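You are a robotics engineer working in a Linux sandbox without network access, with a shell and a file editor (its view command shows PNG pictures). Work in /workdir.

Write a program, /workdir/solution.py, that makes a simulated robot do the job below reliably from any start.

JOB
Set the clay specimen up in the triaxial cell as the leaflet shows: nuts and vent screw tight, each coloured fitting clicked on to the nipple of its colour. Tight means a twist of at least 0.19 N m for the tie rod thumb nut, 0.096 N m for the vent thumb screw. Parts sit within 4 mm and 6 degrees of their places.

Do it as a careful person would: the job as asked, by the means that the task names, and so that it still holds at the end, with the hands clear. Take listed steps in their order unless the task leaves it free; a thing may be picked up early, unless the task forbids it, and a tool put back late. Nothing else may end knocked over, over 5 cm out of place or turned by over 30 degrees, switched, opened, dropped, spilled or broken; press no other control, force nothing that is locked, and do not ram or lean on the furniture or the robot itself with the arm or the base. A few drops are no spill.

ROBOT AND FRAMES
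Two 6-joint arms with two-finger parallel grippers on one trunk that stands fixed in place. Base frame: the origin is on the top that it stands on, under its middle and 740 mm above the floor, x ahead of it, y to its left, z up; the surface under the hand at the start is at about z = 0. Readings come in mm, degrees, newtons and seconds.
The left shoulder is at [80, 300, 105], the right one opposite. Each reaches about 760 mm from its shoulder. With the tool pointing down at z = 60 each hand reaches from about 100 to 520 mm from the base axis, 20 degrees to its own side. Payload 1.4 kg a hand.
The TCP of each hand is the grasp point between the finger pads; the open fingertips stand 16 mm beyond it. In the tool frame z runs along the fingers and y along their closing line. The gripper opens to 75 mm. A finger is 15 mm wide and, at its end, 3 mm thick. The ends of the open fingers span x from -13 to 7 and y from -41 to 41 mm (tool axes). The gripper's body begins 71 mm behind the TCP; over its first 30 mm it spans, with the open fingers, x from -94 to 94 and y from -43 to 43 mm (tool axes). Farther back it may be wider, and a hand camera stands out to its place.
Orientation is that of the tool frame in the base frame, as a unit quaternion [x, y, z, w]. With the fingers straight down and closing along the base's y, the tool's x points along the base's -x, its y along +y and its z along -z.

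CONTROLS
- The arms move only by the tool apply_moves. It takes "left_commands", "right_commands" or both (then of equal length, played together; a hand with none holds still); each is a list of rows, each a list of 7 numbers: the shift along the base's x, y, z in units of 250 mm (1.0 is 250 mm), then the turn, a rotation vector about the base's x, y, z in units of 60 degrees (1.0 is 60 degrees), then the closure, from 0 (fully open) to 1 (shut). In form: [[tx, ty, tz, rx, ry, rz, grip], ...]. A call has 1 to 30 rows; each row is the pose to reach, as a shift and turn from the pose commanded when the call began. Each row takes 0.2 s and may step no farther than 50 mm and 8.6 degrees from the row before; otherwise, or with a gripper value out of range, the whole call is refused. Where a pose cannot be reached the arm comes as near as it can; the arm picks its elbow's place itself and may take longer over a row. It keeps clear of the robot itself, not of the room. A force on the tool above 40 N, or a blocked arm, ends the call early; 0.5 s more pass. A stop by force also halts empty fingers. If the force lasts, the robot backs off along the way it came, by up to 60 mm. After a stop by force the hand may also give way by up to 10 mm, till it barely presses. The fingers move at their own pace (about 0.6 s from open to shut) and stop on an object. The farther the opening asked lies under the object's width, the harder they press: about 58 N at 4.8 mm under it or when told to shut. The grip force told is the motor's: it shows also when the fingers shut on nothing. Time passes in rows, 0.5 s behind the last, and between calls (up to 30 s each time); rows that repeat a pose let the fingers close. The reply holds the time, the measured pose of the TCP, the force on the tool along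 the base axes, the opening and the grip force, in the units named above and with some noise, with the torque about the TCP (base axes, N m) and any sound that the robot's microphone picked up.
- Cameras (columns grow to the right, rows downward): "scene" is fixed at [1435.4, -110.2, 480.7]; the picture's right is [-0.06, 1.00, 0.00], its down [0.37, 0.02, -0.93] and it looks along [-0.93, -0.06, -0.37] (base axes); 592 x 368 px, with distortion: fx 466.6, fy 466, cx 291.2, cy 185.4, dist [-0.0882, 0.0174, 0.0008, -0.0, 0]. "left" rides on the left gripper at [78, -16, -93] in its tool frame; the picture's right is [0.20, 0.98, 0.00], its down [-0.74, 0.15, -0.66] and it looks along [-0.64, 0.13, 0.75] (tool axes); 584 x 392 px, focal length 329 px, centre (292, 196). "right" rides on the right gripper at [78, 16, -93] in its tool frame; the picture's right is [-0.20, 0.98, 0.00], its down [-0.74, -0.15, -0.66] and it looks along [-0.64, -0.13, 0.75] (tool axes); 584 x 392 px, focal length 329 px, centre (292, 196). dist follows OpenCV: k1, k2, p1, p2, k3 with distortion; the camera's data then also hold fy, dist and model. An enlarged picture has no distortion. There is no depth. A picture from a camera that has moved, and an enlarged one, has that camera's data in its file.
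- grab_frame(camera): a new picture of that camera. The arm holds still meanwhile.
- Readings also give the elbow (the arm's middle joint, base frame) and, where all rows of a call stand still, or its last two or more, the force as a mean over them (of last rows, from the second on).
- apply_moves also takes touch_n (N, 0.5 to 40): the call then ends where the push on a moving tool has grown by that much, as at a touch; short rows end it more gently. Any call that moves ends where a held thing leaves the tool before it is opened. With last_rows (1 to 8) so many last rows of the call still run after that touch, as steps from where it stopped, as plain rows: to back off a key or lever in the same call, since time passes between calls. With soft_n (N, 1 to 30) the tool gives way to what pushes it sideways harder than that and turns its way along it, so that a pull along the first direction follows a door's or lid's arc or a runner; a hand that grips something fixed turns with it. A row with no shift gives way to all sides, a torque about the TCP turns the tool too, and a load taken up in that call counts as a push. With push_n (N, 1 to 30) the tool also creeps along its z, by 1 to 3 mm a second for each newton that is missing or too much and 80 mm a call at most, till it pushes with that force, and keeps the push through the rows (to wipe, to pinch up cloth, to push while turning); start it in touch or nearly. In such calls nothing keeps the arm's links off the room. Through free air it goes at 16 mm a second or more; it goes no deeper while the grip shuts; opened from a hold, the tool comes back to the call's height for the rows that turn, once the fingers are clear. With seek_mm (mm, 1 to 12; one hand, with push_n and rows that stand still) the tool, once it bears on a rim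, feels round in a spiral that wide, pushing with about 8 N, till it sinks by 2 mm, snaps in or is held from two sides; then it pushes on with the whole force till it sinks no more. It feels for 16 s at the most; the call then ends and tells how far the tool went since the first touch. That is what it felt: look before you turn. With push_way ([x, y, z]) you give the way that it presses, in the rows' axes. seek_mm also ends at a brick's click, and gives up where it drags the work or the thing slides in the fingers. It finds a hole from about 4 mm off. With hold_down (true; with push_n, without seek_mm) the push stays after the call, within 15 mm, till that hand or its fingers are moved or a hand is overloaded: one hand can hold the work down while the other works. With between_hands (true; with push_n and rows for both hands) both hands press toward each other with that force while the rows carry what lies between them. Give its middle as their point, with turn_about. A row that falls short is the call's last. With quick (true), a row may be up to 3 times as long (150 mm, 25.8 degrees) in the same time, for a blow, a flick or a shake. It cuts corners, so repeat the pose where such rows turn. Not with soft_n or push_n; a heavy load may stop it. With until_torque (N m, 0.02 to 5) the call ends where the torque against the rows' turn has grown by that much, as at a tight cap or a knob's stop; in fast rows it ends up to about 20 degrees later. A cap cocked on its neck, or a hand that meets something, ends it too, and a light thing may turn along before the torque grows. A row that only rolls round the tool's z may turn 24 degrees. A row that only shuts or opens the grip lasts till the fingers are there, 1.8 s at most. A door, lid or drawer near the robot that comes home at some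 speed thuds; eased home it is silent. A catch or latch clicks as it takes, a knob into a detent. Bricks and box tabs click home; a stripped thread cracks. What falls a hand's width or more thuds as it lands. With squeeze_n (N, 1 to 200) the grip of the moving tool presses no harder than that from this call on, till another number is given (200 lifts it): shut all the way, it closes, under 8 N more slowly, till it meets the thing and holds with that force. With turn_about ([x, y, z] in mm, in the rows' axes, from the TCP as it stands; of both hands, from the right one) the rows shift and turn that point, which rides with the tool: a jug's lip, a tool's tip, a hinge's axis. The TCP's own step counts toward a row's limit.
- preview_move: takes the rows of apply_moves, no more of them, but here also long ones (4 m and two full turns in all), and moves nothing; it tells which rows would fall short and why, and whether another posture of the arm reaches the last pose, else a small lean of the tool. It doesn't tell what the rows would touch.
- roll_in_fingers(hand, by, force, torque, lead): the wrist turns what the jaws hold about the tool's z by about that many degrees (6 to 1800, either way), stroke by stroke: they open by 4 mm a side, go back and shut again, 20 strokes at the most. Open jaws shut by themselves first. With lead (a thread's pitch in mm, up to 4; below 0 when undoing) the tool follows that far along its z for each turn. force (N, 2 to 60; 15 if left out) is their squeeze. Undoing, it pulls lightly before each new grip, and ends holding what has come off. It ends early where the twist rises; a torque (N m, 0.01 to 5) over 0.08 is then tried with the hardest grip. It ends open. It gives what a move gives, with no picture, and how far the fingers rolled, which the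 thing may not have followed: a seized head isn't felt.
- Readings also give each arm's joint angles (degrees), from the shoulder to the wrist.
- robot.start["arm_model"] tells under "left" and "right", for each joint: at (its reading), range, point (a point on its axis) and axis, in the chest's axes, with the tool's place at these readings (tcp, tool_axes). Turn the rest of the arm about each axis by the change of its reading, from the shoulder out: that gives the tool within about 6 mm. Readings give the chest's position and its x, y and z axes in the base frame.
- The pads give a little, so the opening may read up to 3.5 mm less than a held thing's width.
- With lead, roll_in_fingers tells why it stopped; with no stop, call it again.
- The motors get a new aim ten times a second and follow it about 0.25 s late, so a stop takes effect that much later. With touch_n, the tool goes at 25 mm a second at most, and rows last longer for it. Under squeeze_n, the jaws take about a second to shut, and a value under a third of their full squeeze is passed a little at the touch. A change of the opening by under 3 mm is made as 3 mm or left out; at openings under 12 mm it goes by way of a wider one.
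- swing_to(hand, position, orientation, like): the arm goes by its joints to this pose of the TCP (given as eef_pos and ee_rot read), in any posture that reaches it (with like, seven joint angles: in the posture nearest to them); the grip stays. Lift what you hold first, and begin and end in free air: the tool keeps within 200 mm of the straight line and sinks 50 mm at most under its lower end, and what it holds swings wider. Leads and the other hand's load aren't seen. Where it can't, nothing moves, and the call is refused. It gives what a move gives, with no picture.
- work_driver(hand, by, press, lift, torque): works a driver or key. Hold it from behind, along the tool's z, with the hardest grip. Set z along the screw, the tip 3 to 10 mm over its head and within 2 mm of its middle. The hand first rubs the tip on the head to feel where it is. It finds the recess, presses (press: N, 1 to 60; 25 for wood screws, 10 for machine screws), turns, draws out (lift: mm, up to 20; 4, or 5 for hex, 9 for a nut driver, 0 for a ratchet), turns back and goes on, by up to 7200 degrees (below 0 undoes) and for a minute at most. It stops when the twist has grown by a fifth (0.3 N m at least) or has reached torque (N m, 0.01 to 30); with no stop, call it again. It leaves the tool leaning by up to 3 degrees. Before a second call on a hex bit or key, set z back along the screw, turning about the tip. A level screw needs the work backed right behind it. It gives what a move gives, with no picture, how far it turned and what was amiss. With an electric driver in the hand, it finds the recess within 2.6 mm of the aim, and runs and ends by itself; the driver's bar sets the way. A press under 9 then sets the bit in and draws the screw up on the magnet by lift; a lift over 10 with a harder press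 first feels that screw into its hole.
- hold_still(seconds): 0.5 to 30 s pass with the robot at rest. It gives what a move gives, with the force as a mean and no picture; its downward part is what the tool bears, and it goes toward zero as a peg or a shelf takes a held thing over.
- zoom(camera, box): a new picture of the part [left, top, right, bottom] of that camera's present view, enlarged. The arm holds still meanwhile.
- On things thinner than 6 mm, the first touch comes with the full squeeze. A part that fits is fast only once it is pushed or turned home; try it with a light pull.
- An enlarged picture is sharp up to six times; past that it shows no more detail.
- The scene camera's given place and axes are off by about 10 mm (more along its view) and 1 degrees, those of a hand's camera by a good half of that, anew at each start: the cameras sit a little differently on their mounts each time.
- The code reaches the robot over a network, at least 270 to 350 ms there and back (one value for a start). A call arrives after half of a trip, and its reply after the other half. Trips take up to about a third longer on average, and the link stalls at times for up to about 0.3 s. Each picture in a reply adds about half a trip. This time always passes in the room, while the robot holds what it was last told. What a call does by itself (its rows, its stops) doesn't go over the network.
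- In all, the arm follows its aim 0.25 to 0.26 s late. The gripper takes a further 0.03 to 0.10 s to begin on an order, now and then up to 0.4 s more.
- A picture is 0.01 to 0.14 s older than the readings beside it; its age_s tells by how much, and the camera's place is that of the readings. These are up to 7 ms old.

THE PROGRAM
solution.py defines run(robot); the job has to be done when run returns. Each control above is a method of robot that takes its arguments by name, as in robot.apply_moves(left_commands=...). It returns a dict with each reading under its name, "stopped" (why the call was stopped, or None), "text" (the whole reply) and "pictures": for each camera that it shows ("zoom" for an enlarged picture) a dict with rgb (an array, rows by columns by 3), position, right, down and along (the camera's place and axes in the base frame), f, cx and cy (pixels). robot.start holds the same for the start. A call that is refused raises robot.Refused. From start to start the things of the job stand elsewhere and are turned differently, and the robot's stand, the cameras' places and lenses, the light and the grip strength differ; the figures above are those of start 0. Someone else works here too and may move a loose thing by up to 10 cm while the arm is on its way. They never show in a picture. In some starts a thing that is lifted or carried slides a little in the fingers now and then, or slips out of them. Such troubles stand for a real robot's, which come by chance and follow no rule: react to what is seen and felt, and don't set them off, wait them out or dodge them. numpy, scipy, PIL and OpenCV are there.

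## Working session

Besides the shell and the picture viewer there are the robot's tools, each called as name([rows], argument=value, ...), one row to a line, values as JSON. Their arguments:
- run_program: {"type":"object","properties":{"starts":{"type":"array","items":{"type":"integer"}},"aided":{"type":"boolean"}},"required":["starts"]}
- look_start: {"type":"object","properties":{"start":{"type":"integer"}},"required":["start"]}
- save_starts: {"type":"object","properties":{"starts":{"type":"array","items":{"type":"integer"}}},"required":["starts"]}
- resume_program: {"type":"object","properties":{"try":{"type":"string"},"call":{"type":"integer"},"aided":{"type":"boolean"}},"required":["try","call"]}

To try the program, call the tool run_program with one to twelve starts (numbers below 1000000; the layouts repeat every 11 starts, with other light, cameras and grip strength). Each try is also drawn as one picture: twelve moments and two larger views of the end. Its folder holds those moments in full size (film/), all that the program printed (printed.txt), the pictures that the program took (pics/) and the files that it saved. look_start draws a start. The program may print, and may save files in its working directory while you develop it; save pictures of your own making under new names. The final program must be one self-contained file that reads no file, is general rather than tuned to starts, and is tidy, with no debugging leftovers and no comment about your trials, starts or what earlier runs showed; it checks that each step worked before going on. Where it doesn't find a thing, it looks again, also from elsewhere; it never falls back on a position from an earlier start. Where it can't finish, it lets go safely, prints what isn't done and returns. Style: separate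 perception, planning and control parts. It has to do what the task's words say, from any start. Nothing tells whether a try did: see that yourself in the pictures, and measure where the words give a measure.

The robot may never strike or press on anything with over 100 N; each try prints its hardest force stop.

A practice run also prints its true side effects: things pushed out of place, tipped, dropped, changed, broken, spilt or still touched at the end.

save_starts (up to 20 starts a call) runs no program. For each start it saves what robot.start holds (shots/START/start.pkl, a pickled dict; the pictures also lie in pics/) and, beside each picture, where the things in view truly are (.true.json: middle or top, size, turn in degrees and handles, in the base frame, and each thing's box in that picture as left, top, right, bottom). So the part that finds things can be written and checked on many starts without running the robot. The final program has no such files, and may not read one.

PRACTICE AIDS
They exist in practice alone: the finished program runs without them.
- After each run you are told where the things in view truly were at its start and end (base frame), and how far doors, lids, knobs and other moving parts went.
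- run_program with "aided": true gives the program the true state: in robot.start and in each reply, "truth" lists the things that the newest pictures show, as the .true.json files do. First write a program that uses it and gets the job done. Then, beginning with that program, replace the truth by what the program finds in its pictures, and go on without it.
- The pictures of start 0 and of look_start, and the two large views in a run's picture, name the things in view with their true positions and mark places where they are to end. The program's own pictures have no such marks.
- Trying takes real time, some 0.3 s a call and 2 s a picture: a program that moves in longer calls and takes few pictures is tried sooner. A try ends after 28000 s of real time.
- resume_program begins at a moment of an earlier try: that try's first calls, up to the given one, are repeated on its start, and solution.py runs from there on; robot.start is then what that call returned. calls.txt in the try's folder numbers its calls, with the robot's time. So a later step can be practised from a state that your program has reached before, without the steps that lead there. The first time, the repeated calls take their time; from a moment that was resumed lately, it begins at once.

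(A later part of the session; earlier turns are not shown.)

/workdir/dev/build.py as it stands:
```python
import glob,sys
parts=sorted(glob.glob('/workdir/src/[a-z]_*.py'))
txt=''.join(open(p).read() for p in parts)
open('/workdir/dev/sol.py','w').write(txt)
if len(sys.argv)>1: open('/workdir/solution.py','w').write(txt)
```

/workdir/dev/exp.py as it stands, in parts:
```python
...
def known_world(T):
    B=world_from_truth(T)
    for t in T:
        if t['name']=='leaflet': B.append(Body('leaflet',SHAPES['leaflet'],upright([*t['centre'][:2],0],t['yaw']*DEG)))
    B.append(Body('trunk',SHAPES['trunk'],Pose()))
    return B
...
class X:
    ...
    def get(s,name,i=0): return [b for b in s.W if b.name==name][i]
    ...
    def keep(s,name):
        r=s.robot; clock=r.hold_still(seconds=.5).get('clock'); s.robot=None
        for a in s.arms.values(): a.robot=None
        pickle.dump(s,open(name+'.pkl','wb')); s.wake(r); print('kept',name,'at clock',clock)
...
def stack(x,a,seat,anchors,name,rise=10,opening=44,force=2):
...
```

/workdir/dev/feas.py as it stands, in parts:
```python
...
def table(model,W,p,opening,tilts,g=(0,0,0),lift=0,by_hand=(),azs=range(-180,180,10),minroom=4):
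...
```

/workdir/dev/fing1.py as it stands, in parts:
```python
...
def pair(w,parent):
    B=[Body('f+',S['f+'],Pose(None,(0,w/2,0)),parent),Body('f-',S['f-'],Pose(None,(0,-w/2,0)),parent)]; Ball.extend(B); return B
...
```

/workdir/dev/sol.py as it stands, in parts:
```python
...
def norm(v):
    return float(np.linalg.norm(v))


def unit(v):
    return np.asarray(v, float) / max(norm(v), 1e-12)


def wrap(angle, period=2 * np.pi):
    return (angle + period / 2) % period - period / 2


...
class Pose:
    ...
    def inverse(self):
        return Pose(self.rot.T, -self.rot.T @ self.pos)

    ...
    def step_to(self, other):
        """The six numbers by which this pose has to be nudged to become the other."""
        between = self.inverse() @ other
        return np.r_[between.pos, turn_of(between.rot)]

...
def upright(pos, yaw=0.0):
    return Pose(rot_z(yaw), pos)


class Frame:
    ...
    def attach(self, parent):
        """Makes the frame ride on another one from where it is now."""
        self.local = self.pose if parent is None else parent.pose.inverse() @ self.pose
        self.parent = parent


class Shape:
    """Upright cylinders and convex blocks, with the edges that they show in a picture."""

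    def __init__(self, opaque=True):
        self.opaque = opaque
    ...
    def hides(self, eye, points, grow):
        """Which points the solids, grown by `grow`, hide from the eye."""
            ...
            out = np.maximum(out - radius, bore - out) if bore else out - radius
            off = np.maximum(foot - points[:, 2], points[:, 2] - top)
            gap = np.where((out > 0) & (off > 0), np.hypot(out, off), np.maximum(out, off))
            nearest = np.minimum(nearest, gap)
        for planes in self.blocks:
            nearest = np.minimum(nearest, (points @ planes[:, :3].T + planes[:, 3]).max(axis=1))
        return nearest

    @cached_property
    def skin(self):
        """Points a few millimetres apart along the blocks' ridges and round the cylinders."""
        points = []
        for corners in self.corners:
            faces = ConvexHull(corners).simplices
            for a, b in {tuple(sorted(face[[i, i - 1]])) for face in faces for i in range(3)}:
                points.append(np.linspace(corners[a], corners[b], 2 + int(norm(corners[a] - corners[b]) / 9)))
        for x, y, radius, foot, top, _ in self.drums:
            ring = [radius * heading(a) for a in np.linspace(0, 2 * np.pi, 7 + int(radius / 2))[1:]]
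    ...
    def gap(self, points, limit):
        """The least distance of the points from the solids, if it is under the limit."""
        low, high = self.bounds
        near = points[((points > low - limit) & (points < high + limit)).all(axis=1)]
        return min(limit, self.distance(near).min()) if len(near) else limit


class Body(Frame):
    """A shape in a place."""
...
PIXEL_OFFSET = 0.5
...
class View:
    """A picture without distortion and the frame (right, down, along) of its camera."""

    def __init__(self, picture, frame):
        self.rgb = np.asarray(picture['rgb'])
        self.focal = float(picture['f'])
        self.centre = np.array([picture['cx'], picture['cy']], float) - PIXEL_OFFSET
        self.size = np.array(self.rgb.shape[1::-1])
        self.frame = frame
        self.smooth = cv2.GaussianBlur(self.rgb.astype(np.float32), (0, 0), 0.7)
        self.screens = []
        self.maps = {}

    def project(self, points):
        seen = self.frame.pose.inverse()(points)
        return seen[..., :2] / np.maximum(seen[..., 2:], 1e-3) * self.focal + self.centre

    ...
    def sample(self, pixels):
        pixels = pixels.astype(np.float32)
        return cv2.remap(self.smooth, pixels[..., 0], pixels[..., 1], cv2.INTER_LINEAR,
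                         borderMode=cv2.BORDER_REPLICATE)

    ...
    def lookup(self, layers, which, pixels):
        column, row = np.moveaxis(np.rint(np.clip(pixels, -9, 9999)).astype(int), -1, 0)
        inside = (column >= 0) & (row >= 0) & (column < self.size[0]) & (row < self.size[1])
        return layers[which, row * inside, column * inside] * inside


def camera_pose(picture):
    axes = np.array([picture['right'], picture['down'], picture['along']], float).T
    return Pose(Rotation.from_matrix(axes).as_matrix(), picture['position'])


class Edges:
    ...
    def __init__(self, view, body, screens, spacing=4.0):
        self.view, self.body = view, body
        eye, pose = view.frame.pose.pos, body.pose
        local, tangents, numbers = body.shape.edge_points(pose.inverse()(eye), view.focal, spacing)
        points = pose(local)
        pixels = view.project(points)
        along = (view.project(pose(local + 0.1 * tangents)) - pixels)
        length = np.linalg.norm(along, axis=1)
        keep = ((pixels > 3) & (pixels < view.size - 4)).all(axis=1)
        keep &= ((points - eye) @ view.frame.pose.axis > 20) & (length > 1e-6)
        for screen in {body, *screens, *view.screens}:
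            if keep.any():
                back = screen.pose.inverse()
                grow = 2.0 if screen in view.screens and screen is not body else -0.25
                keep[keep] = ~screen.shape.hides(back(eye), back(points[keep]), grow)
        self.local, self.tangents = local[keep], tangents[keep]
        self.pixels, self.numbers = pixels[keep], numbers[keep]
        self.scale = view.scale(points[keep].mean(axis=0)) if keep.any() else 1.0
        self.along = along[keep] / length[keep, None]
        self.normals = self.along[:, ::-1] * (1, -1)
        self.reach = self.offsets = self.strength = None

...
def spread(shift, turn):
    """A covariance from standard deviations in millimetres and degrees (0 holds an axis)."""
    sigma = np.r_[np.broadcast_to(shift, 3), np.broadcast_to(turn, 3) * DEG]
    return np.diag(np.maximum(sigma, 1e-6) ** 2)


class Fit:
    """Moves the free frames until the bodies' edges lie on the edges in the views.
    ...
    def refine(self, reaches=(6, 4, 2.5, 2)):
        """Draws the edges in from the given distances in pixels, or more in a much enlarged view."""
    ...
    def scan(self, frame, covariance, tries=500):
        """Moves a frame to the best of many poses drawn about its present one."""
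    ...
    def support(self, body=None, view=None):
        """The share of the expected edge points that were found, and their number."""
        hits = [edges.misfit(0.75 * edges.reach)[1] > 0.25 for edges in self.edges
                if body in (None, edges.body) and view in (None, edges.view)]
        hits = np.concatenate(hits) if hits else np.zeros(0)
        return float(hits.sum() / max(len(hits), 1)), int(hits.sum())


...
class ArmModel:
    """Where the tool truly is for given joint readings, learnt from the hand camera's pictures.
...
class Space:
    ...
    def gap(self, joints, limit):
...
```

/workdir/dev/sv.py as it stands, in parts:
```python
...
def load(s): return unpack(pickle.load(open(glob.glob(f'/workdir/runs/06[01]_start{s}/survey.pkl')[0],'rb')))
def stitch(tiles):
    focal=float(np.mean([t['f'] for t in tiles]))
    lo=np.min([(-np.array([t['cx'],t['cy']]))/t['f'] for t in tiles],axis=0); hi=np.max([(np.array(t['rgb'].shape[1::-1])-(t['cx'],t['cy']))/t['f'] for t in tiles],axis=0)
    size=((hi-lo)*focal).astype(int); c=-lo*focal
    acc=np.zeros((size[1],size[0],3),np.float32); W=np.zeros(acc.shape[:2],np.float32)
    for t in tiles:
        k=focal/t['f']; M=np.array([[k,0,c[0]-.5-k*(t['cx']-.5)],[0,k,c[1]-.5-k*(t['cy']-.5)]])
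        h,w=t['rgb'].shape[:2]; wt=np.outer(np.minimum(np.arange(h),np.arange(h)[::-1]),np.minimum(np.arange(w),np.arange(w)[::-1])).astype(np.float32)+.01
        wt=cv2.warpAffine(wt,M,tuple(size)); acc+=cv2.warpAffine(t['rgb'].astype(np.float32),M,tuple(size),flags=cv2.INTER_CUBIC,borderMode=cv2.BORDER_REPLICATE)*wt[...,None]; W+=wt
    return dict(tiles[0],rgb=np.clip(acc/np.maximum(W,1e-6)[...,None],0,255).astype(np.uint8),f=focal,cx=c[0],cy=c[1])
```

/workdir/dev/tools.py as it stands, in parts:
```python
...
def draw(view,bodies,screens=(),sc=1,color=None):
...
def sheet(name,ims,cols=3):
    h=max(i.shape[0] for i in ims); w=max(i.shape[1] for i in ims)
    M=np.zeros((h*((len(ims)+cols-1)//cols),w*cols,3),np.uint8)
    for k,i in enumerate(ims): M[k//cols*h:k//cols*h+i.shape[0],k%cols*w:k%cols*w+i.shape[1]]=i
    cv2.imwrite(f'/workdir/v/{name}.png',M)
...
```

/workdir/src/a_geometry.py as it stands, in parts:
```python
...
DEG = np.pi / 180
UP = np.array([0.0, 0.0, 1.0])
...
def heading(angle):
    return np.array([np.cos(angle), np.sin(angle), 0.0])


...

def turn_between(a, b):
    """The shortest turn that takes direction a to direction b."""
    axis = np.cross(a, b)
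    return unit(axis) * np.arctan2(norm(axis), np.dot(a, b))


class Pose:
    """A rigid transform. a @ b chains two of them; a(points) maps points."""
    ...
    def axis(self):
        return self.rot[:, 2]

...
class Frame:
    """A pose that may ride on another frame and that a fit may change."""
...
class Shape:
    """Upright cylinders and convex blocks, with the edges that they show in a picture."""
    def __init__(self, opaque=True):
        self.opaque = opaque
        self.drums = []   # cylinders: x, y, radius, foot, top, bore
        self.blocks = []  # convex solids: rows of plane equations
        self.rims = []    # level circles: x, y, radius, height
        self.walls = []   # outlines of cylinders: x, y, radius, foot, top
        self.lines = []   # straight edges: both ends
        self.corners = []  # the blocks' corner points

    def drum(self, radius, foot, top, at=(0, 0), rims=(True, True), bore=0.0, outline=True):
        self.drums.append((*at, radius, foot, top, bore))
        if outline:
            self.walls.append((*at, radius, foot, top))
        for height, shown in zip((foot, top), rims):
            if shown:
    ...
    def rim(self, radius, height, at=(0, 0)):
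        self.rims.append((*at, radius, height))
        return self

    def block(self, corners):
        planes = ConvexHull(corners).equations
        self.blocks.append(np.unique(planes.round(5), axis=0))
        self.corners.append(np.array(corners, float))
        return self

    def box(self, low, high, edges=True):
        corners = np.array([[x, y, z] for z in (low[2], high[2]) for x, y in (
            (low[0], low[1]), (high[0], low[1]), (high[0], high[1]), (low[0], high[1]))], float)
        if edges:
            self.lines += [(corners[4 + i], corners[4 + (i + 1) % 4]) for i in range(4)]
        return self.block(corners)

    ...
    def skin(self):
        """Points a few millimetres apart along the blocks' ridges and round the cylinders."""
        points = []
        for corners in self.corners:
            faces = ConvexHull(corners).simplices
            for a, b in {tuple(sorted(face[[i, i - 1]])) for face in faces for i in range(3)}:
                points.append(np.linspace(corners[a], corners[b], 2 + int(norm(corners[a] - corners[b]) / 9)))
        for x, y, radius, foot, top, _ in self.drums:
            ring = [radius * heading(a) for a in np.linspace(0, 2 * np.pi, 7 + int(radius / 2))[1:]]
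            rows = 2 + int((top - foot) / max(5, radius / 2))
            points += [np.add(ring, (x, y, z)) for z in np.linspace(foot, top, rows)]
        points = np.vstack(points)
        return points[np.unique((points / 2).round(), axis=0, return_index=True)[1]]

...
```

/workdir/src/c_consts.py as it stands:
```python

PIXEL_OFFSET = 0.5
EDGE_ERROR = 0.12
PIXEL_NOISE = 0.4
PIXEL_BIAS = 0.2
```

View /workdir/v/h.png

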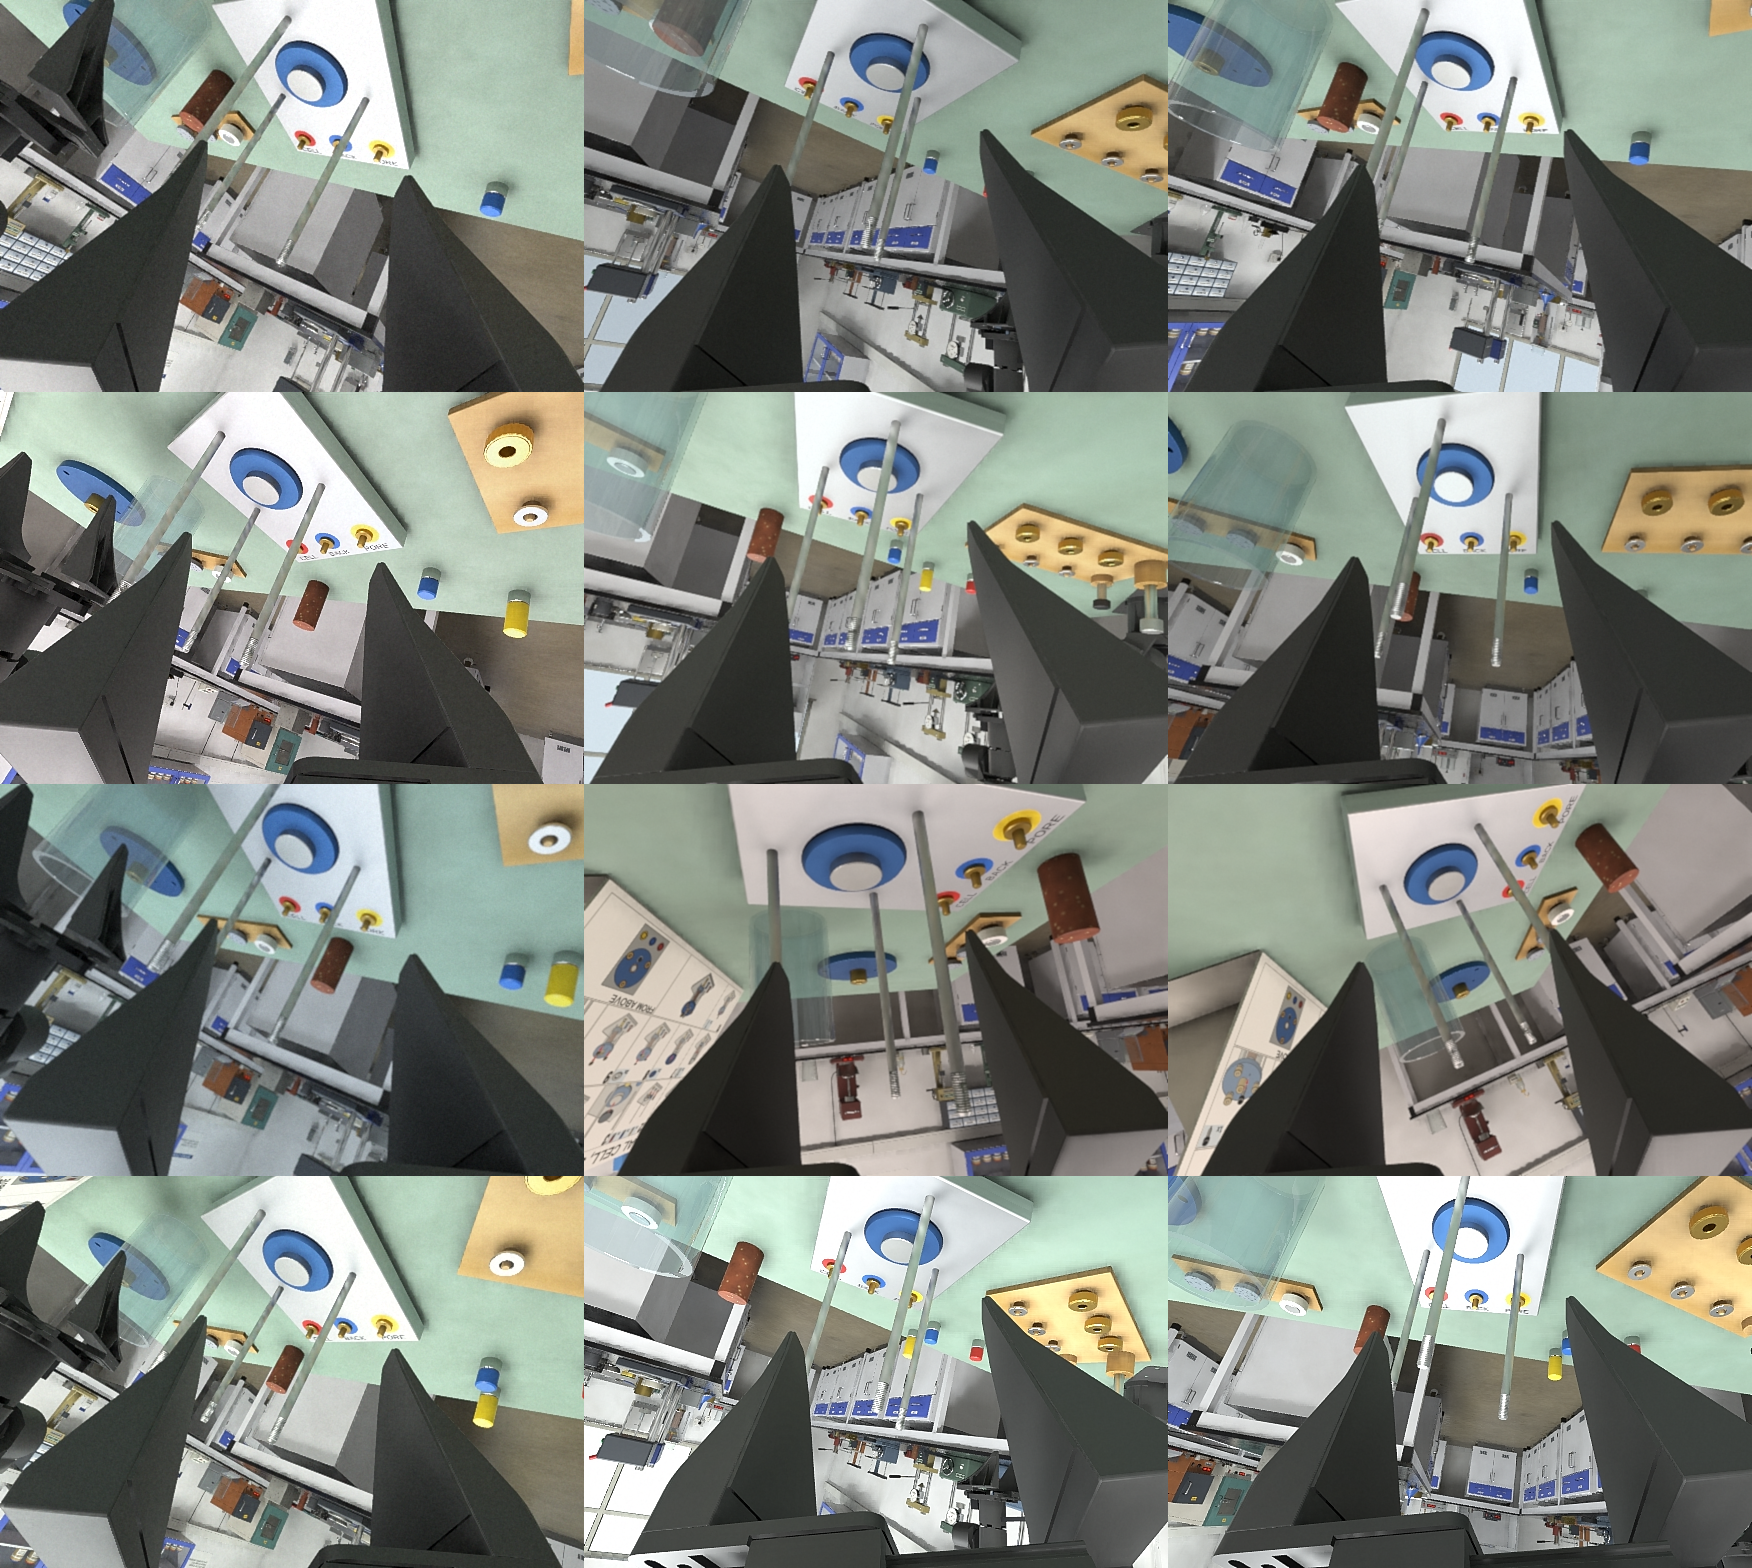

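```bash
cd /workdir; export OMP_NUM_THREADS=1; python3 - <<'E'
import re
p='src/a_geometry.py'; s=open(p).read()
s=s.replace("""        self.corners = []  # the blocks' corner points
""","""        self.corners = []  # the blocks' corner points
        self.patches = []  # a colour and points that show it

    def paint(self, colour, points):
        self.patches.append((colour, np.array(points, float)))
        return self
""")
s=s.replace("""def turn_between(a, b):""","""def ring(radius, height, at=(0, 0), count=8):
    return [radius * heading(2 * np.pi * k / count) + (*at, height) for k in range(count)]


def column(foot, top):
    return np.outer(np.linspace(foot, top, 5), UP)


def grid(*axes):
    return np.stack(np.meshgrid(*axes, indexing='ij'), axis=-1).reshape(-1, len(axes)).astype(float)


def turn_between(a, b):""")
s=s.replace("""            ring = [radius * heading(a) for a in np.linspace(0, 2 * np.pi, 7 + int(radius / 2))[1:]]
            rows = 2 + int((top - foot) / max(5, radius / 2))
            points += [np.add(ring, (x, y, z)) for z in np.linspace(foot, top, rows)]
""","""            rows = 2 + int((top - foot) / max(5, radius / 2))
            points += [ring(radius, z, (x, y), 6 + int(radius / 2)) for z in np.linspace(foot, top, rows)]
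""")
open(p,'w').write(s)
E
cat > src/b_parts.py <<'E'


# =====================================================================================
# The parts. Each has its origin at the middle of its foot and z along its axis.
# =====================================================================================
PLATE_TOP, SPIGOT_TOP, PEDESTAL_TOP, ROD_TOP = 22.0, 29.0, 38.0, 198.0
RODS = [58.0 * heading(a * DEG)[:2] for a in (90, 210, 330)]
NIPPLES = {'yellow': (52.0, -102.0), 'blue': (0.0, -102.0), 'red': (-52.0, -102.0)}
NIPPLE_FOOT, NIPPLE_TOP = 26.5, 39.5
VENT_HOLE = (0.0, -33.0)
HEAD_THICK, BOSS_TOP = 13.0, 35.0
CHAMBER_HEIGHT, CHAMBER_WALL = 142.0, 42.0
FITTING_HEIGHT = {'yellow': 50.0, 'blue': 34.0, 'red': 34.0}

# What the two boards carry, and where.
CARRIED = {
    'rest': [('disc', (-70, 0, 16)), ('disc', (0, 0, 16)), ('pad', (70, 0, 16))],
    'tray': [*(('nut', (x, 0, 8)) for x in (-60, 0, 60)), *(('washer', (x, -70, 17.3)) for x in (-60, 0, 60)),
             ('ram', (120, 0, 8)), ('vent screw', (120, -70, 12.5))],
}

# Logarithms of red over green, blue over green and brightness, each less that of the table.
COLOURS = {
    'table': (0, 0, 0), 'glass': (-0.03, 0.06, -0.25), 'grey': (0.12, 0.09, 0.05), 'white': (0.14, 0.05, 0.35),
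    'steel': (0.12, 0.03, -0.1), 'dark': (0.11, 0.08, -1.0), 'wood': (0.3, -0.27, 0.05), 'brass': (0.3, -0.55, -0.5),
    'clay': (0.62, -0.2, -0.85), 'red': (1.05, -0.02, -0.65), 'blue': (-0.3, 0.52, -0.45),
    'yellow': (0.24, -1.1, -0.3),
}


def base_shape():
    """The cell's base, with its origin under the pedestal and the nipples towards -y."""
    shape = Shape().box((-79.7, -135.0, 0), (79.7, 79.7, PLATE_TOP))
    for at in RODS:
        shape.drum(3.85, PLATE_TOP, ROD_TOP - 0.3, at, rims=(True, False))
    shape.drum(38.2, PLATE_TOP, SPIGOT_TOP - 2, rims=(True, False))
    shape.drum(18.8, SPIGOT_TOP, PEDESTAL_TOP - 0.3)
    for colour, at in NIPPLES.items():
        shape.rim(15.1, PLATE_TOP, at).drum(8.9, PLATE_TOP, NIPPLE_FOOT - 0.2, at)
        shape.drum(3.8, NIPPLE_FOOT, NIPPLE_TOP - 1.2, at, rims=(False, True))
        shape.paint(colour, ring(12.5, PLATE_TOP + 0.5, at, 6))
    shape.paint('grey', grid((-70, 70), (-70, 0, 70), PLATE_TOP + 0.5))
    return shape.paint('grey', grid((-26, 26), (-125, -70), PLATE_TOP + 0.5)).paint('blue', ring(32, SPIGOT_TOP))


def head_shape():
    shape = Shape().drum(69.8, 0.2, HEAD_THICK - 0.2).drum(14.9, HEAD_THICK, BOSS_TOP - 0.3)
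    shape.rim(6.1, BOSS_TOP).rim(3.1, HEAD_THICK, VENT_HOLE)
    for at in RODS:
        shape.rim(4.45, HEAD_THICK, at)
    shape.paint('blue', ring(62, HEAD_THICK, count=12)).paint('blue', ring(44, HEAD_THICK))
    return shape.paint('brass', column(24, 28))


def fitting_shape(colour):
    top = FITTING_HEIGHT[colour] - 1.2
    shape = Shape().drum(10.4, 0.2, 14.5).drum(10.3, 14.5, top, rims=(False, True))
    return shape.paint(colour, column(22, top)).paint(colour, ring(8, top, count=6))


def chamber_shape():
    shape = Shape(opaque=False).drum(45.0, 0, CHAMBER_HEIGHT, bore=39.0).rim(39.0, 0).rim(39.0, CHAMBER_HEIGHT)
    return shape.paint('glass', ring(40, 0)).paint('glass', ring(40, 35)).paint('glass', ring(40, 75))


def tray_shape():
    """The board that carries the washers, nuts, ram and vent screw, with its origin amid the nuts."""
    shape = Shape().box((-88.0, -100.0, 0), (150.0, 30.0, 8.0))
    shape.drum(16.0, 8, 38, (120, 0)).drum(14.0, 8, 19.7, (120, -70))
    return shape.paint('wood', grid((-82, -30, 30, 90, 144), (-94, -35, 24), 8))


def leaflet_shape():
    """The leaning board and the room over its foot, with its face towards -y."""
    corners = [(x, y, z) for x in (-210, 210) for y, z in ((-92, 0), (55, 265), (68, 265), (96, 0))]
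    shape = Shape().block(corners)
    shape.lines = [(np.array(corners[a], float), np.array(corners[b], float))
                   for a, b in ((0, 1), (4, 5), (0, 4), (1, 5))]
    shape.paint('white', [(x, -92 + 0.555 * z, z) for x in np.linspace(-200, 200, 6) for z in (8, 130, 255)])
    shape.paint('white', [(x, -88, 8) for x in np.linspace(-200, 200, 8)])
    return shape.paint('table', grid(np.linspace(-200, 200, 8), -104, 0)).paint('table', grid((-230, 230), -80, 0))


def rest_shape():
    shape = Shape().box((-100, -30, 0), (100, 30, 8))
    for x in (-70, 0, 70):
        shape.drum(13.0, 8, 16, (x, 0), rims=(True, False))
    return shape.paint('wood', grid((-95, -35, 35, 95), (-24, 24), 8))


SHAPES = {
    'base': base_shape(),
    'head': head_shape(),
    'chamber': chamber_shape(),
    'disc': Shape().drum(18.9, 0.1, 7.9).paint('grey', ring(14, 8)),
    'specimen': Shape().drum(18.9, 0.2, 75.8).paint('clay', column(5, 75)).paint('clay', ring(15, 76)),
    'pad': Shape().drum(18.9, 0.2, 13.5).drum(10.7, 13.5, 15.8, rims=(False, True)).paint('white', ring(16, 13.5)),
    'washer': Shape().drum(10.8, 0.1, 2.9).rim(4.7, 3.0).paint('steel', ring(8, 3)),
    'nut': Shape().drum(13.15, 6.1, 15.5).rim(4.4, 16.0).paint('brass', ring(10, 15.5)),
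    'ram': Shape().drum(6.0, 0, 76.0, rims=(False, False)).drum(11.0, 76.0, 89.8).paint('steel', column(45, 89)),
    'vent screw': (Shape().drum(6.0, 8.0, 34.0, rims=(False, False)).drum(10.85, 34.0, 44.8)
                   .paint('dark', ring(8, 44.8))),
    'rest': rest_shape(),
    'leaflet': leaflet_shape(),
    'trunk': Shape().drum(50, 0, 50).drum(24, 50, 900, rims=(False, False), outline=False),
    'tray': tray_shape(),
    **{colour: fitting_shape(colour) for colour in NIPPLES},
}
E
python3 dev/build.py; cd dev; cat > s3.py <<'E'
from sv import *
TR=pickle.load(open('tr.pkl','rb')); ims=[]
for s in (14,17,21):
    L=load(s); W=known_world(TR[s]['T']); cam=Frame(Pose(*TR[s]['cam'])); 
    v=View(L['trunk'],cam); ims.append(draw(v,W,W))
    v=View(L['hands']['right'],cam); ims.append(draw(v,W,W))
    v=View(L['hands']['left'],cam); ims.append(draw(v,W,W))
sheet('h',ims,3)
E
python3 s3.py
```

```text
(no output)
```

View /workdir/v/h.png

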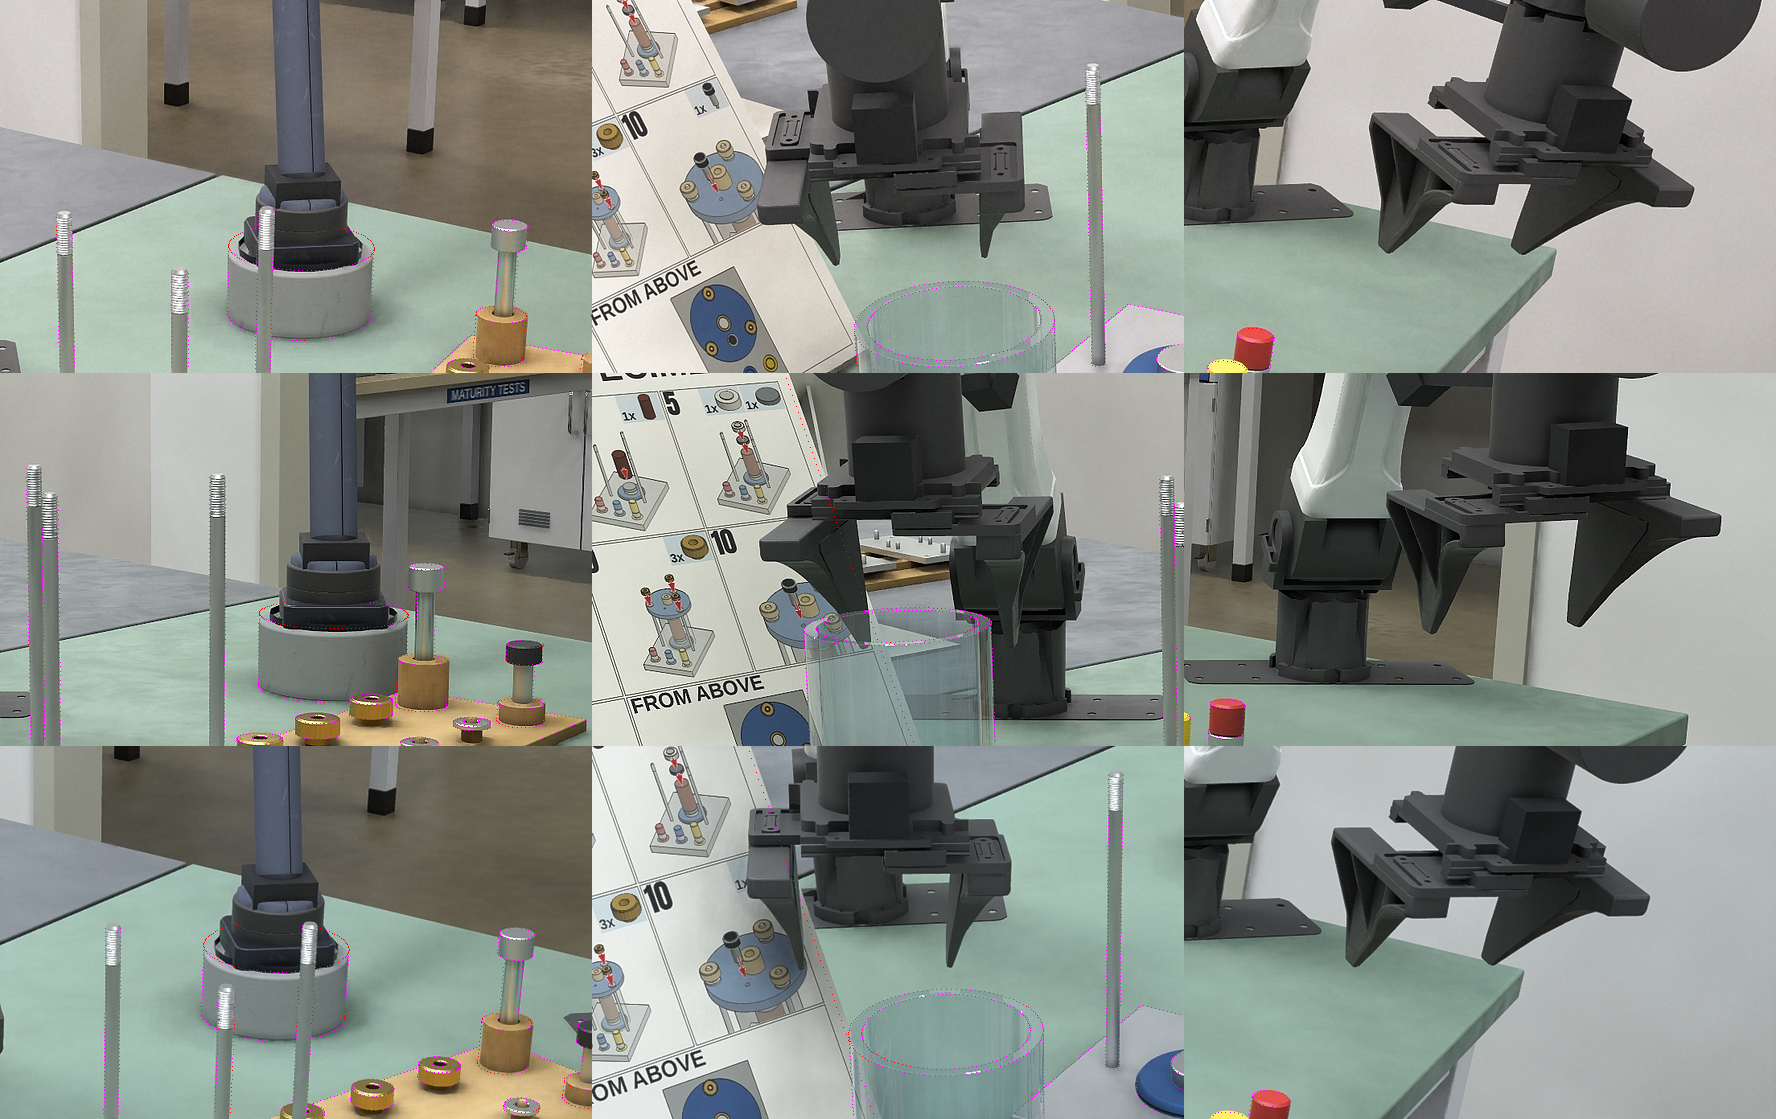

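```bash
cd /workdir; export OMP_NUM_THREADS=1; python3 - <<'E'
p='src/b_parts.py'; s=open(p).read()
s=s.replace("""Shape().drum(50, 0, 50).drum(24, 50, 900, rims=(False, False), outline=False),""","""Shape().drum(50, 0, 45).drum(24, 45, 900, rims=(False, False), outline=False),""")
open(p,'w').write(s)
p='src/d_fit.py'; s=open(p).read()
s=s.replace("""    def __init__(self, picture, frame):
        self.rgb""","""    def __init__(self, picture, frame, screens=(), table=None):
        self.rgb""")
s=s.replace("""        self.screens = []
        self.maps = {}
""","""        self.screens, self.table = list(screens), table
        self.maps = {}
""")
s=s.replace("""    @cached_property
    def slants(self):""","""    def shows(self, points, border=0):
        pixels = self.project(points)
        ahead = (points - self.frame.pose.pos) @ self.frame.pose.axis > 20
        return ahead & ((pixels >= border) & (pixels <= self.size - 1 - border)).all(axis=-1)

    def table_colour(self):
        \"\"\"The colour of the greenest part of the picture below the horizon.\"\"\"
        points = grid(np.arange(100, 850, 12), np.arange(-600, 300, 12), 0)
        colours = self.sample(self.project(points[self.shows(points)])[None])[0] + 8
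        green = colours[:, 1] / colours[:, ::2].max(axis=1)
        return np.median(colours[green >= np.quantile(green, 0.7)], axis=0) - 8

    def likeness(self, colour, points):
        \"\"\"How well (0 to 1) the picture has a named colour at each point.\"\"\"
        if colour not in self.maps:
            log = np.log((self.smooth + 8) / (self.table + 8))
            wanted = np.array(COLOURS[colour], np.float32)
            hue, strength = unit(wanted[:2] + 1e-6), norm(wanted[:2])
            miss = log[..., ::2] - log[..., 1:2] - wanted[:2]
            square = ((miss @ hue / (0.05 + 0.3 * strength)) ** 2
                      + (miss @ (hue[1], -hue[0]) / (0.04 + 0.14 * strength)) ** 2
                      + ((log.mean(axis=2) - wanted[2]) / (0.2 + 0.3 * strength)) ** 2)
            self.maps[colour] = np.exp(-square / 2)[None]
        return self.lookup(self.maps[colour], 0, self.project(points))

    @cached_property
    def slants(self):""")
s=s.replace("""        keep = ((pixels > 3) & (pixels < view.size - 4)).all(axis=1)
        keep &= ((points - eye) @ view.frame.pose.axis > 20) & (length > 1e-6)
        for screen in {body, *screens, *view.screens}:
            if keep.any():
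                back = screen.pose.inverse()
                grow = 2.0 if screen in view.screens and screen is not body else -0.25
                keep[keep] = ~screen.shape.hides(back(eye), back(points[keep]), grow)
""","""        keep = view.shows(points, 3) & (length > 1e-6)
        keep[keep] = view.sees(points[keep], [body, *screens], body)
""")
s=s.replace("""    def table_colour(self):""","""    def sees(self, points, screens, own=None):
        \"\"\"Which points neither these bodies nor the robot hide.\"\"\"
        eye, seen = self.frame.pose.pos, np.ones(len(points), bool)
        ways = (points - eye) / np.linalg.norm(points - eye, axis=1, keepdims=True)
        for screen in {*screens, *self.screens}:
            back = screen.pose.inverse()
            middle = screen.pose(screen.shape.middle) - eye
            near = seen & (middle @ middle - (ways @ middle) ** 2 < (screen.shape.extent + 3) ** 2)
            if near.any():
                grow = 2.0 if screen in self.screens and screen is not own else -0.25
                seen[near] = ~screen.shape.hides(back(eye), back(points[near]), grow)
        return seen

    def table_colour(self):""")
s=s.replace("""def camera_pose(picture):""","""def stitch(tiles):
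    \"\"\"One picture from enlarged ones of a camera that stands still.\"\"\"
    focal = float(np.mean([tile['f'] for tile in tiles]))
    ends = [(np.array([(0, 0), tile['rgb'].shape[1::-1]]) - (tile['cx'], tile['cy'])) / tile['f'] for tile in tiles]
    low, high = focal * np.min(ends, axis=(0, 1)), focal * np.max(ends, axis=(0, 1))
    size, total = tuple((high - low).astype(int).tolist()), 1e-6
    for tile in tiles:
        scale = focal / tile['f']
        shift = -low - PIXEL_OFFSET - scale * (np.array([tile['cx'], tile['cy']]) - PIXEL_OFFSET)
        inward = np.outer(*(np.minimum(np.arange(n), np.arange(n)[::-1]) for n in tile['rgb'].shape[:2]))
        layers = np.dstack([tile['rgb'] * inward[..., None], inward]).astype(np.float32)
        total = total + cv2.warpAffine(layers, np.c_[scale * np.eye(2), shift], size)
    return dict(rgb=(total[..., :3] / total[..., 3:]).clip(0, 255).astype(np.uint8), f=focal, cx=-low[0], cy=-low[1])


def camera_pose(picture):""")
s+='''

class Search:
    """Looks far and wide for a body that stands upright, with what rides on it.

    Colours say where it may be; the edges decide between the likeliest places.
    """

    def __init__(self, views, family, others):
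        self.views, self.family, self.others, self.body = views, family, others, family[0]
        back = self.body.pose.inverse()
        self.patches = [(colour, (back @ member.pose)(points))
                        for member in family for colour, points in member.shape.patches]
        self.turns = bool(self.body.shape.blocks)

    def rate(self, places):
        """How well the colours fit at each place (x, y, z, yaw), in the view where they fit best."""
        cos, sin = np.cos(places[:, 3:]), np.sin(places[:, 3:])
        rates = np.zeros((len(self.views), len(places)))
        for colour, (x, y, z) in ((colour, points.T) for colour, points in self.patches):
            points = np.stack([cos * x - sin * y, sin * x + cos * y, 0 * cos + z], axis=-1) + places[:, None, :3]
            for view, rate in zip(self.views, rates):
                likeness = view.likeness(colour, points)
                likely = likeness > 0.1
                likeness[likely] *= view.sees(points[likely], self.others)
                rate += likeness.mean(axis=1) / len(self.patches)
        return rates.max(axis=0)

    def grounded(self, places):
        """The places with the height of the table, or of the board or plate that lies there."""
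        places[:, 2] = 0
        for other in self.others:
            if other.name in BOARD_TOP:
                over = other.pose.inverse()(places[:, :3])[:, :2]
                low, high = other.shape.corners[0][[0, 2], :2]
                places[((over > low) & (over < high)).all(axis=1), 2] = BOARD_TOP[other.name]
        return places

    def candidates(self, low, high, count):
        chance, size = np.random.default_rng(0), max(5.0, self.body.shape.extent / 5)
        tries = int(np.clip(np.prod(np.subtract(high, low)) / size ** 2 * (12 if self.turns else 2), 2000, 30000))
        places = chance.uniform((*low, 0, 0), (*high, 0, 2 * np.pi * self.turns), (tries, 4))
        for share in (1, 0.5, 0.25, 0.12):
            rates = self.rate(self.grounded(places))
            order = np.argsort(-rates)[:1500]
            places, best = places[order], []
            while len(places) and len(best) < 4 * count:
                best.append(places[0])
                away = np.c_[places[:, :2] - places[0, :2], wrap(places[:, 3] - places[0, 3]) * 6 * size]
                places = places[np.linalg.norm(away, axis=1) > 1.5 * size]
            noise = chance.normal(size=(100 * len(best), 4)) * (size, size, 0, 0.2 * self.turns)
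            places = np.vstack([best, np.resize(best, noise.shape) + share * noise])
        return np.array(best[:count])

    def run(self, low, high, count=5):
        """Puts the body in the best place between two corners and gives its merit (0 to 1)."""
        best, doubt = (0.0, self.body.local), spread((7, 7, 0), (0, 0, 3 * self.turns))
        places = self.candidates(low, high, count)
        rates = self.rate(places)
        for place in places[rates > 0.6 * rates.max()]:
            self.body.place(upright(place[:3], place[3]))
            fit = Fit([(view, self.family) for view in self.views], {self.body: doubt}, self.others)
            fit.scan(self.body, doubt).refine((5, 3, 2))
            pose = self.body.pose
            colour = self.rate(np.array([[*pose.pos, pose.yaw]]))[0]
            room = min([other.shape.gap((other.pose.inverse() @ pose)(self.body.shape.skin), 0) for other in self.others] + [0])
            best = max(best, (fit.support()[0] * np.sqrt(colour) * (room > -6), self.body.local), key=lambda pair: pair[0])
            if DEBUG: print('     ', self.body.name, place, pose.pos, round(pose.yaw / DEG), round(colour, 2), '%.2f/%d' % fit.support(), round(room))
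        self.body.local = best[1]
        return best[0]
'''
open(p,'w').write(s)
p='src/a_geometry.py'; s=open(p).read()
s=s.replace("""        self.parent = parent


class Shape""","""        self.parent = parent

    def place(self, pose):
        self.local = pose if self.parent is None else self.parent.pose.inverse() @ pose


class Shape""")
open(p,'w').write(s)
p='src/b_parts.py'; s=open(p).read()
s=s.replace("""# What the two boards""","""BOARD_TOP = {'base': PLATE_TOP, 'tray': 8.0, 'rest': 8.0}

# What the two boards""").replace("34.0}\n\nBOARD","34.0}\nBOARD")
open(p,'w').write(s)
open('src/c_consts.py','a').write("DEBUG = False\n")
E
python3 dev/build.py; cd dev; cat > s4.py <<'E'
from sv import *
import sol
TR=pickle.load(open('tr.pkl','rb')); sol.DEBUG=len(sys.argv)==2
for s in (map(int,sys.argv[1:]) if sys.argv[1:] else range(11,22)):
    L=load(s); T=known_world(TR[s]['T']); t=time.time()
    cam=Frame(camera_pose(L['tiles'][0])); prior=cam.local; v=View(sol.stitch(L['tiles']),cam); v.table=v.table_colour()
    trunk=Body('trunk',SHAPES['trunk'],Pose()); W=[trunk]; roots=[]; out={}
    def joint(scan):
        c=spread(10,.8); now=cam.local; cam.local=prior
        f=Fit([(v,[b for b in W if b.name!='leaflet'])],{cam:c,**{b:spread((60,60,0),(0,0,8)) for b in roots}},W); cam.local=now
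        f.refine((10,7,5,3,2,2) if scan else (3,2)); return f
    for name in('head','rest','specimen','leaflet','base','tray','yellow','red','blue','chamber'):
        b=Body(name,SHAPES[name],Pose()); fam=[b]+[Body(n,SHAPES[n],Pose(None,p),b) for n,p in CARRIED.get(name,())]
        out[name]=round(Search([v],fam,W).run((50,-700),(950,350)),2); W+=fam; roots.append(b)
        if name in('specimen','base','chamber'): f=joint(name!='chamber')
    err={}
    for b in roots:
        u=[x for x in T if x.name==b.name]
        if u: err[b.name[:4]]=(b.pose.pos-u[0].pose.pos)[:2].round().astype(int).tolist()+([round(wrap(b.pose.yaw-u[0].pose.yaw)/DEG)] if b.shape.blocks else [])
    print(s,round(time.time()-t,1),v.table.round(),*out.values(),'cam',Pose(*TR[s]['cam']).step_to(cam.pose)/ArmModel.UNITS,'\n   ',err)
    cv2.imwrite(f'/workdir/v/o{s}.png',draw(v,W,W))
E
sed -i 's/^def stitch/def stitch0/' sv.py; timeout 550 python3 s4.py
```

```text
11 3.7 [153. 170. 148.] 0.8 0.33 0.82 0.28 0.79 0.26 0.86 0.87 0.45 0.35 cam [-0.83  2.75 -6.33  0.07 -0.51 -0.2 ] 
    {'head': [5, -9], 'rest': [-635, -383, -155], 'spec': [3, -9], 'leaf': [187, -9, -107], 'base': [2, -11, 1], 'tray': [135, -438, 36], 'yell': [-2, -11], 'red': [-1, -11], 'blue': [250, -456], 'cham': [-80, -4]}
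12 3.9 [154. 175. 158.] 0.32 0.16 0.53 0.27 0.09 0.23 0.77 0.25 0.26 0.61 cam [  9.16  -6.4  -48.11  -0.99  -0.71  -0.8 ] 
    {'head': [49, -10], 'rest': [-241, -565, -37], 'spec': [45, -10], 'leaf': [73, 671, -159], 'base': [181, 562, 81], 'tray': [-11, -416, 22], 'yell': [49, -17], 'red': [260, -307], 'blue': [327, -452], 'cham': [52, -12]}
13 3.8 [161. 181. 164.] 0.32 0.07 0.63 0.3 0.54 0.25 0.4 0.0 0.34 0.22 cam [-3.01  1.4  -4.45  0.01 -0.32 -0.06] 
    {'head': [4, -8], 'rest': [-323, 640, 101], 'spec': [3, -9], 'leaf': [-87, 759, -159], 'base': [3, -10, 0], 'tray': [-58, -551, 20], 'yell': [92, -242], 'red': [-343, -177], 'blue': [246, -432], 'cham': [-186, 20]}
14 3.6 [168. 187. 170.] 0.59 0.36 0.82 0.66 0.81 0.72 0.74 0.88 0.22 0.78 cam [ 6.16 -3.39  1.83 -0.13 -0.22  0.01] 
    {'head': [-3, 3], 'rest': [-700, -346, -97], 'spec': [-3, 3], 'base': [-2, 2, 0], 'tray': [-1, 1, 0], 'yell': [-2, 3], 'red': [-2, 1], 'blue': [244, -457], 'cham': [-3, 3]}
15 3.8 [141. 162. 144.] 0.64 0.31 0.8 0.36 0.76 0.22 0.86 0.87 0.3 0.71 cam [-9.4   0.88 -4.74  0.04  0.33  0.12] 
    {'head': [1, -5], 'rest': [-557, -256, -139], 'spec': [4, -4], 'base': [2, -3, -1], 'tray': [33, -430, 24], 'yell': [5, -3], 'red': [3, -2], 'blue': [214, -406], 'cham': [1, -4]}
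16 4.4 [157. 182. 164.] 0.65 0.62 0.61 0.6 0.38 0.68 0.75 0.83 0.33 0.64 cam [ -4.57  -0.52 -10.95  -0.21  -0.84  -0.31] 
    {'head': [2, -19], 'rest': [4, -20, 1], 'spec': [-3, -20], 'base': [0, -23, 1], 'tray': [1, -27, 1], 'red': [-3, -23], 'blue': [274, -457], 'cham': [0, -19]}
17 4.0 [149. 173. 156.] 0.38 0.18 0.76 0.55 0.57 0.66 0.61 0.87 0.74 0.72 cam [ 6.13 -2.03 -0.1  -0.08  0.72  0.2 ] 
    {'head': [-5, 16], 'rest': [-296, -592, 21], 'spec': [1, 17], 'leaf': [-9, 26, 0], 'base': [-1, 19, -1], 'tray': [2, 22, -1], 'yell': [3, 20], 'red': [5, 21], 'blue': [2, 20], 'cham': [-5, 18]}
18 3.5 [143. 166. 156.] 0.75 0.35 0.8 0.5 0.73 0.74 0.65 0.87 0.37 0.63 cam [-8.04 -6.01  0.61 -0.24  0.29  0.22] 
    {'head': [-7, -4], 'rest': [-696, -304, -108], 'spec': [-3, -2], 'leaf': [-22, -13, -2], 'base': [-3, -1, -1], 'tray': [0, -1, -1], 'yell': [-1, -1], 'red': [1, -2], 'blue': [220, -462], 'cham': [-5, -1]}
19 4.0 [144. 170. 157.] 0.45 0.14 0.68 0.3 0.11 0.27 0.7 0.79 0.36 0.74 cam [  7.02 -16.94  21.63  -0.73  -0.11   0.04] 
    {'head': [-24, 6], 'rest': [-214, 548, 46], 'spec': [-24, 5], 'leaf': [135, -18, -89], 'base': [6, 195, 111], 'tray': [-65, -506, 71], 'yell': [66, -19], 'red': [55, -19], 'blue': [212, -436], 'cham': [-24, 4]}
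20 4.2 [124. 137. 121.] 0.2 0.07 0.4 0.15 0.37 0.0 0.55 0.6 0.54 0.11 cam [ -0.78 -15.05  34.84   0.03   0.27   0.13] 
    {'head': [-41, 0], 'rest': [-36, 481, -154], 'spec': [-39, 1], 'base': [-39, 2, 0], 'tray': [-196, -40, -117], 'red': [-39, 3], 'blue': [37, -654], 'cham': [386, 462]}
21 3.7 [152. 180. 167.] 0.57 0.31 0.81 0.3 0.65 0.7 0.83 0.89 0.36 0.73 cam [  2.19 -41.1   65.41  -0.21  -0.32  -0.03] 
    {'head': [-78, 6], 'rest': [-717, -359, -11], 'spec': [-78, 6], 'leaf': [133, -33, 131], 'base': [-78, 5, 0], 'tray': [-76, 3, 0], 'yell': [-78, 5], 'red': [-77, 5], 'blue': [117, -399], 'cham': [-79, 6]}
```

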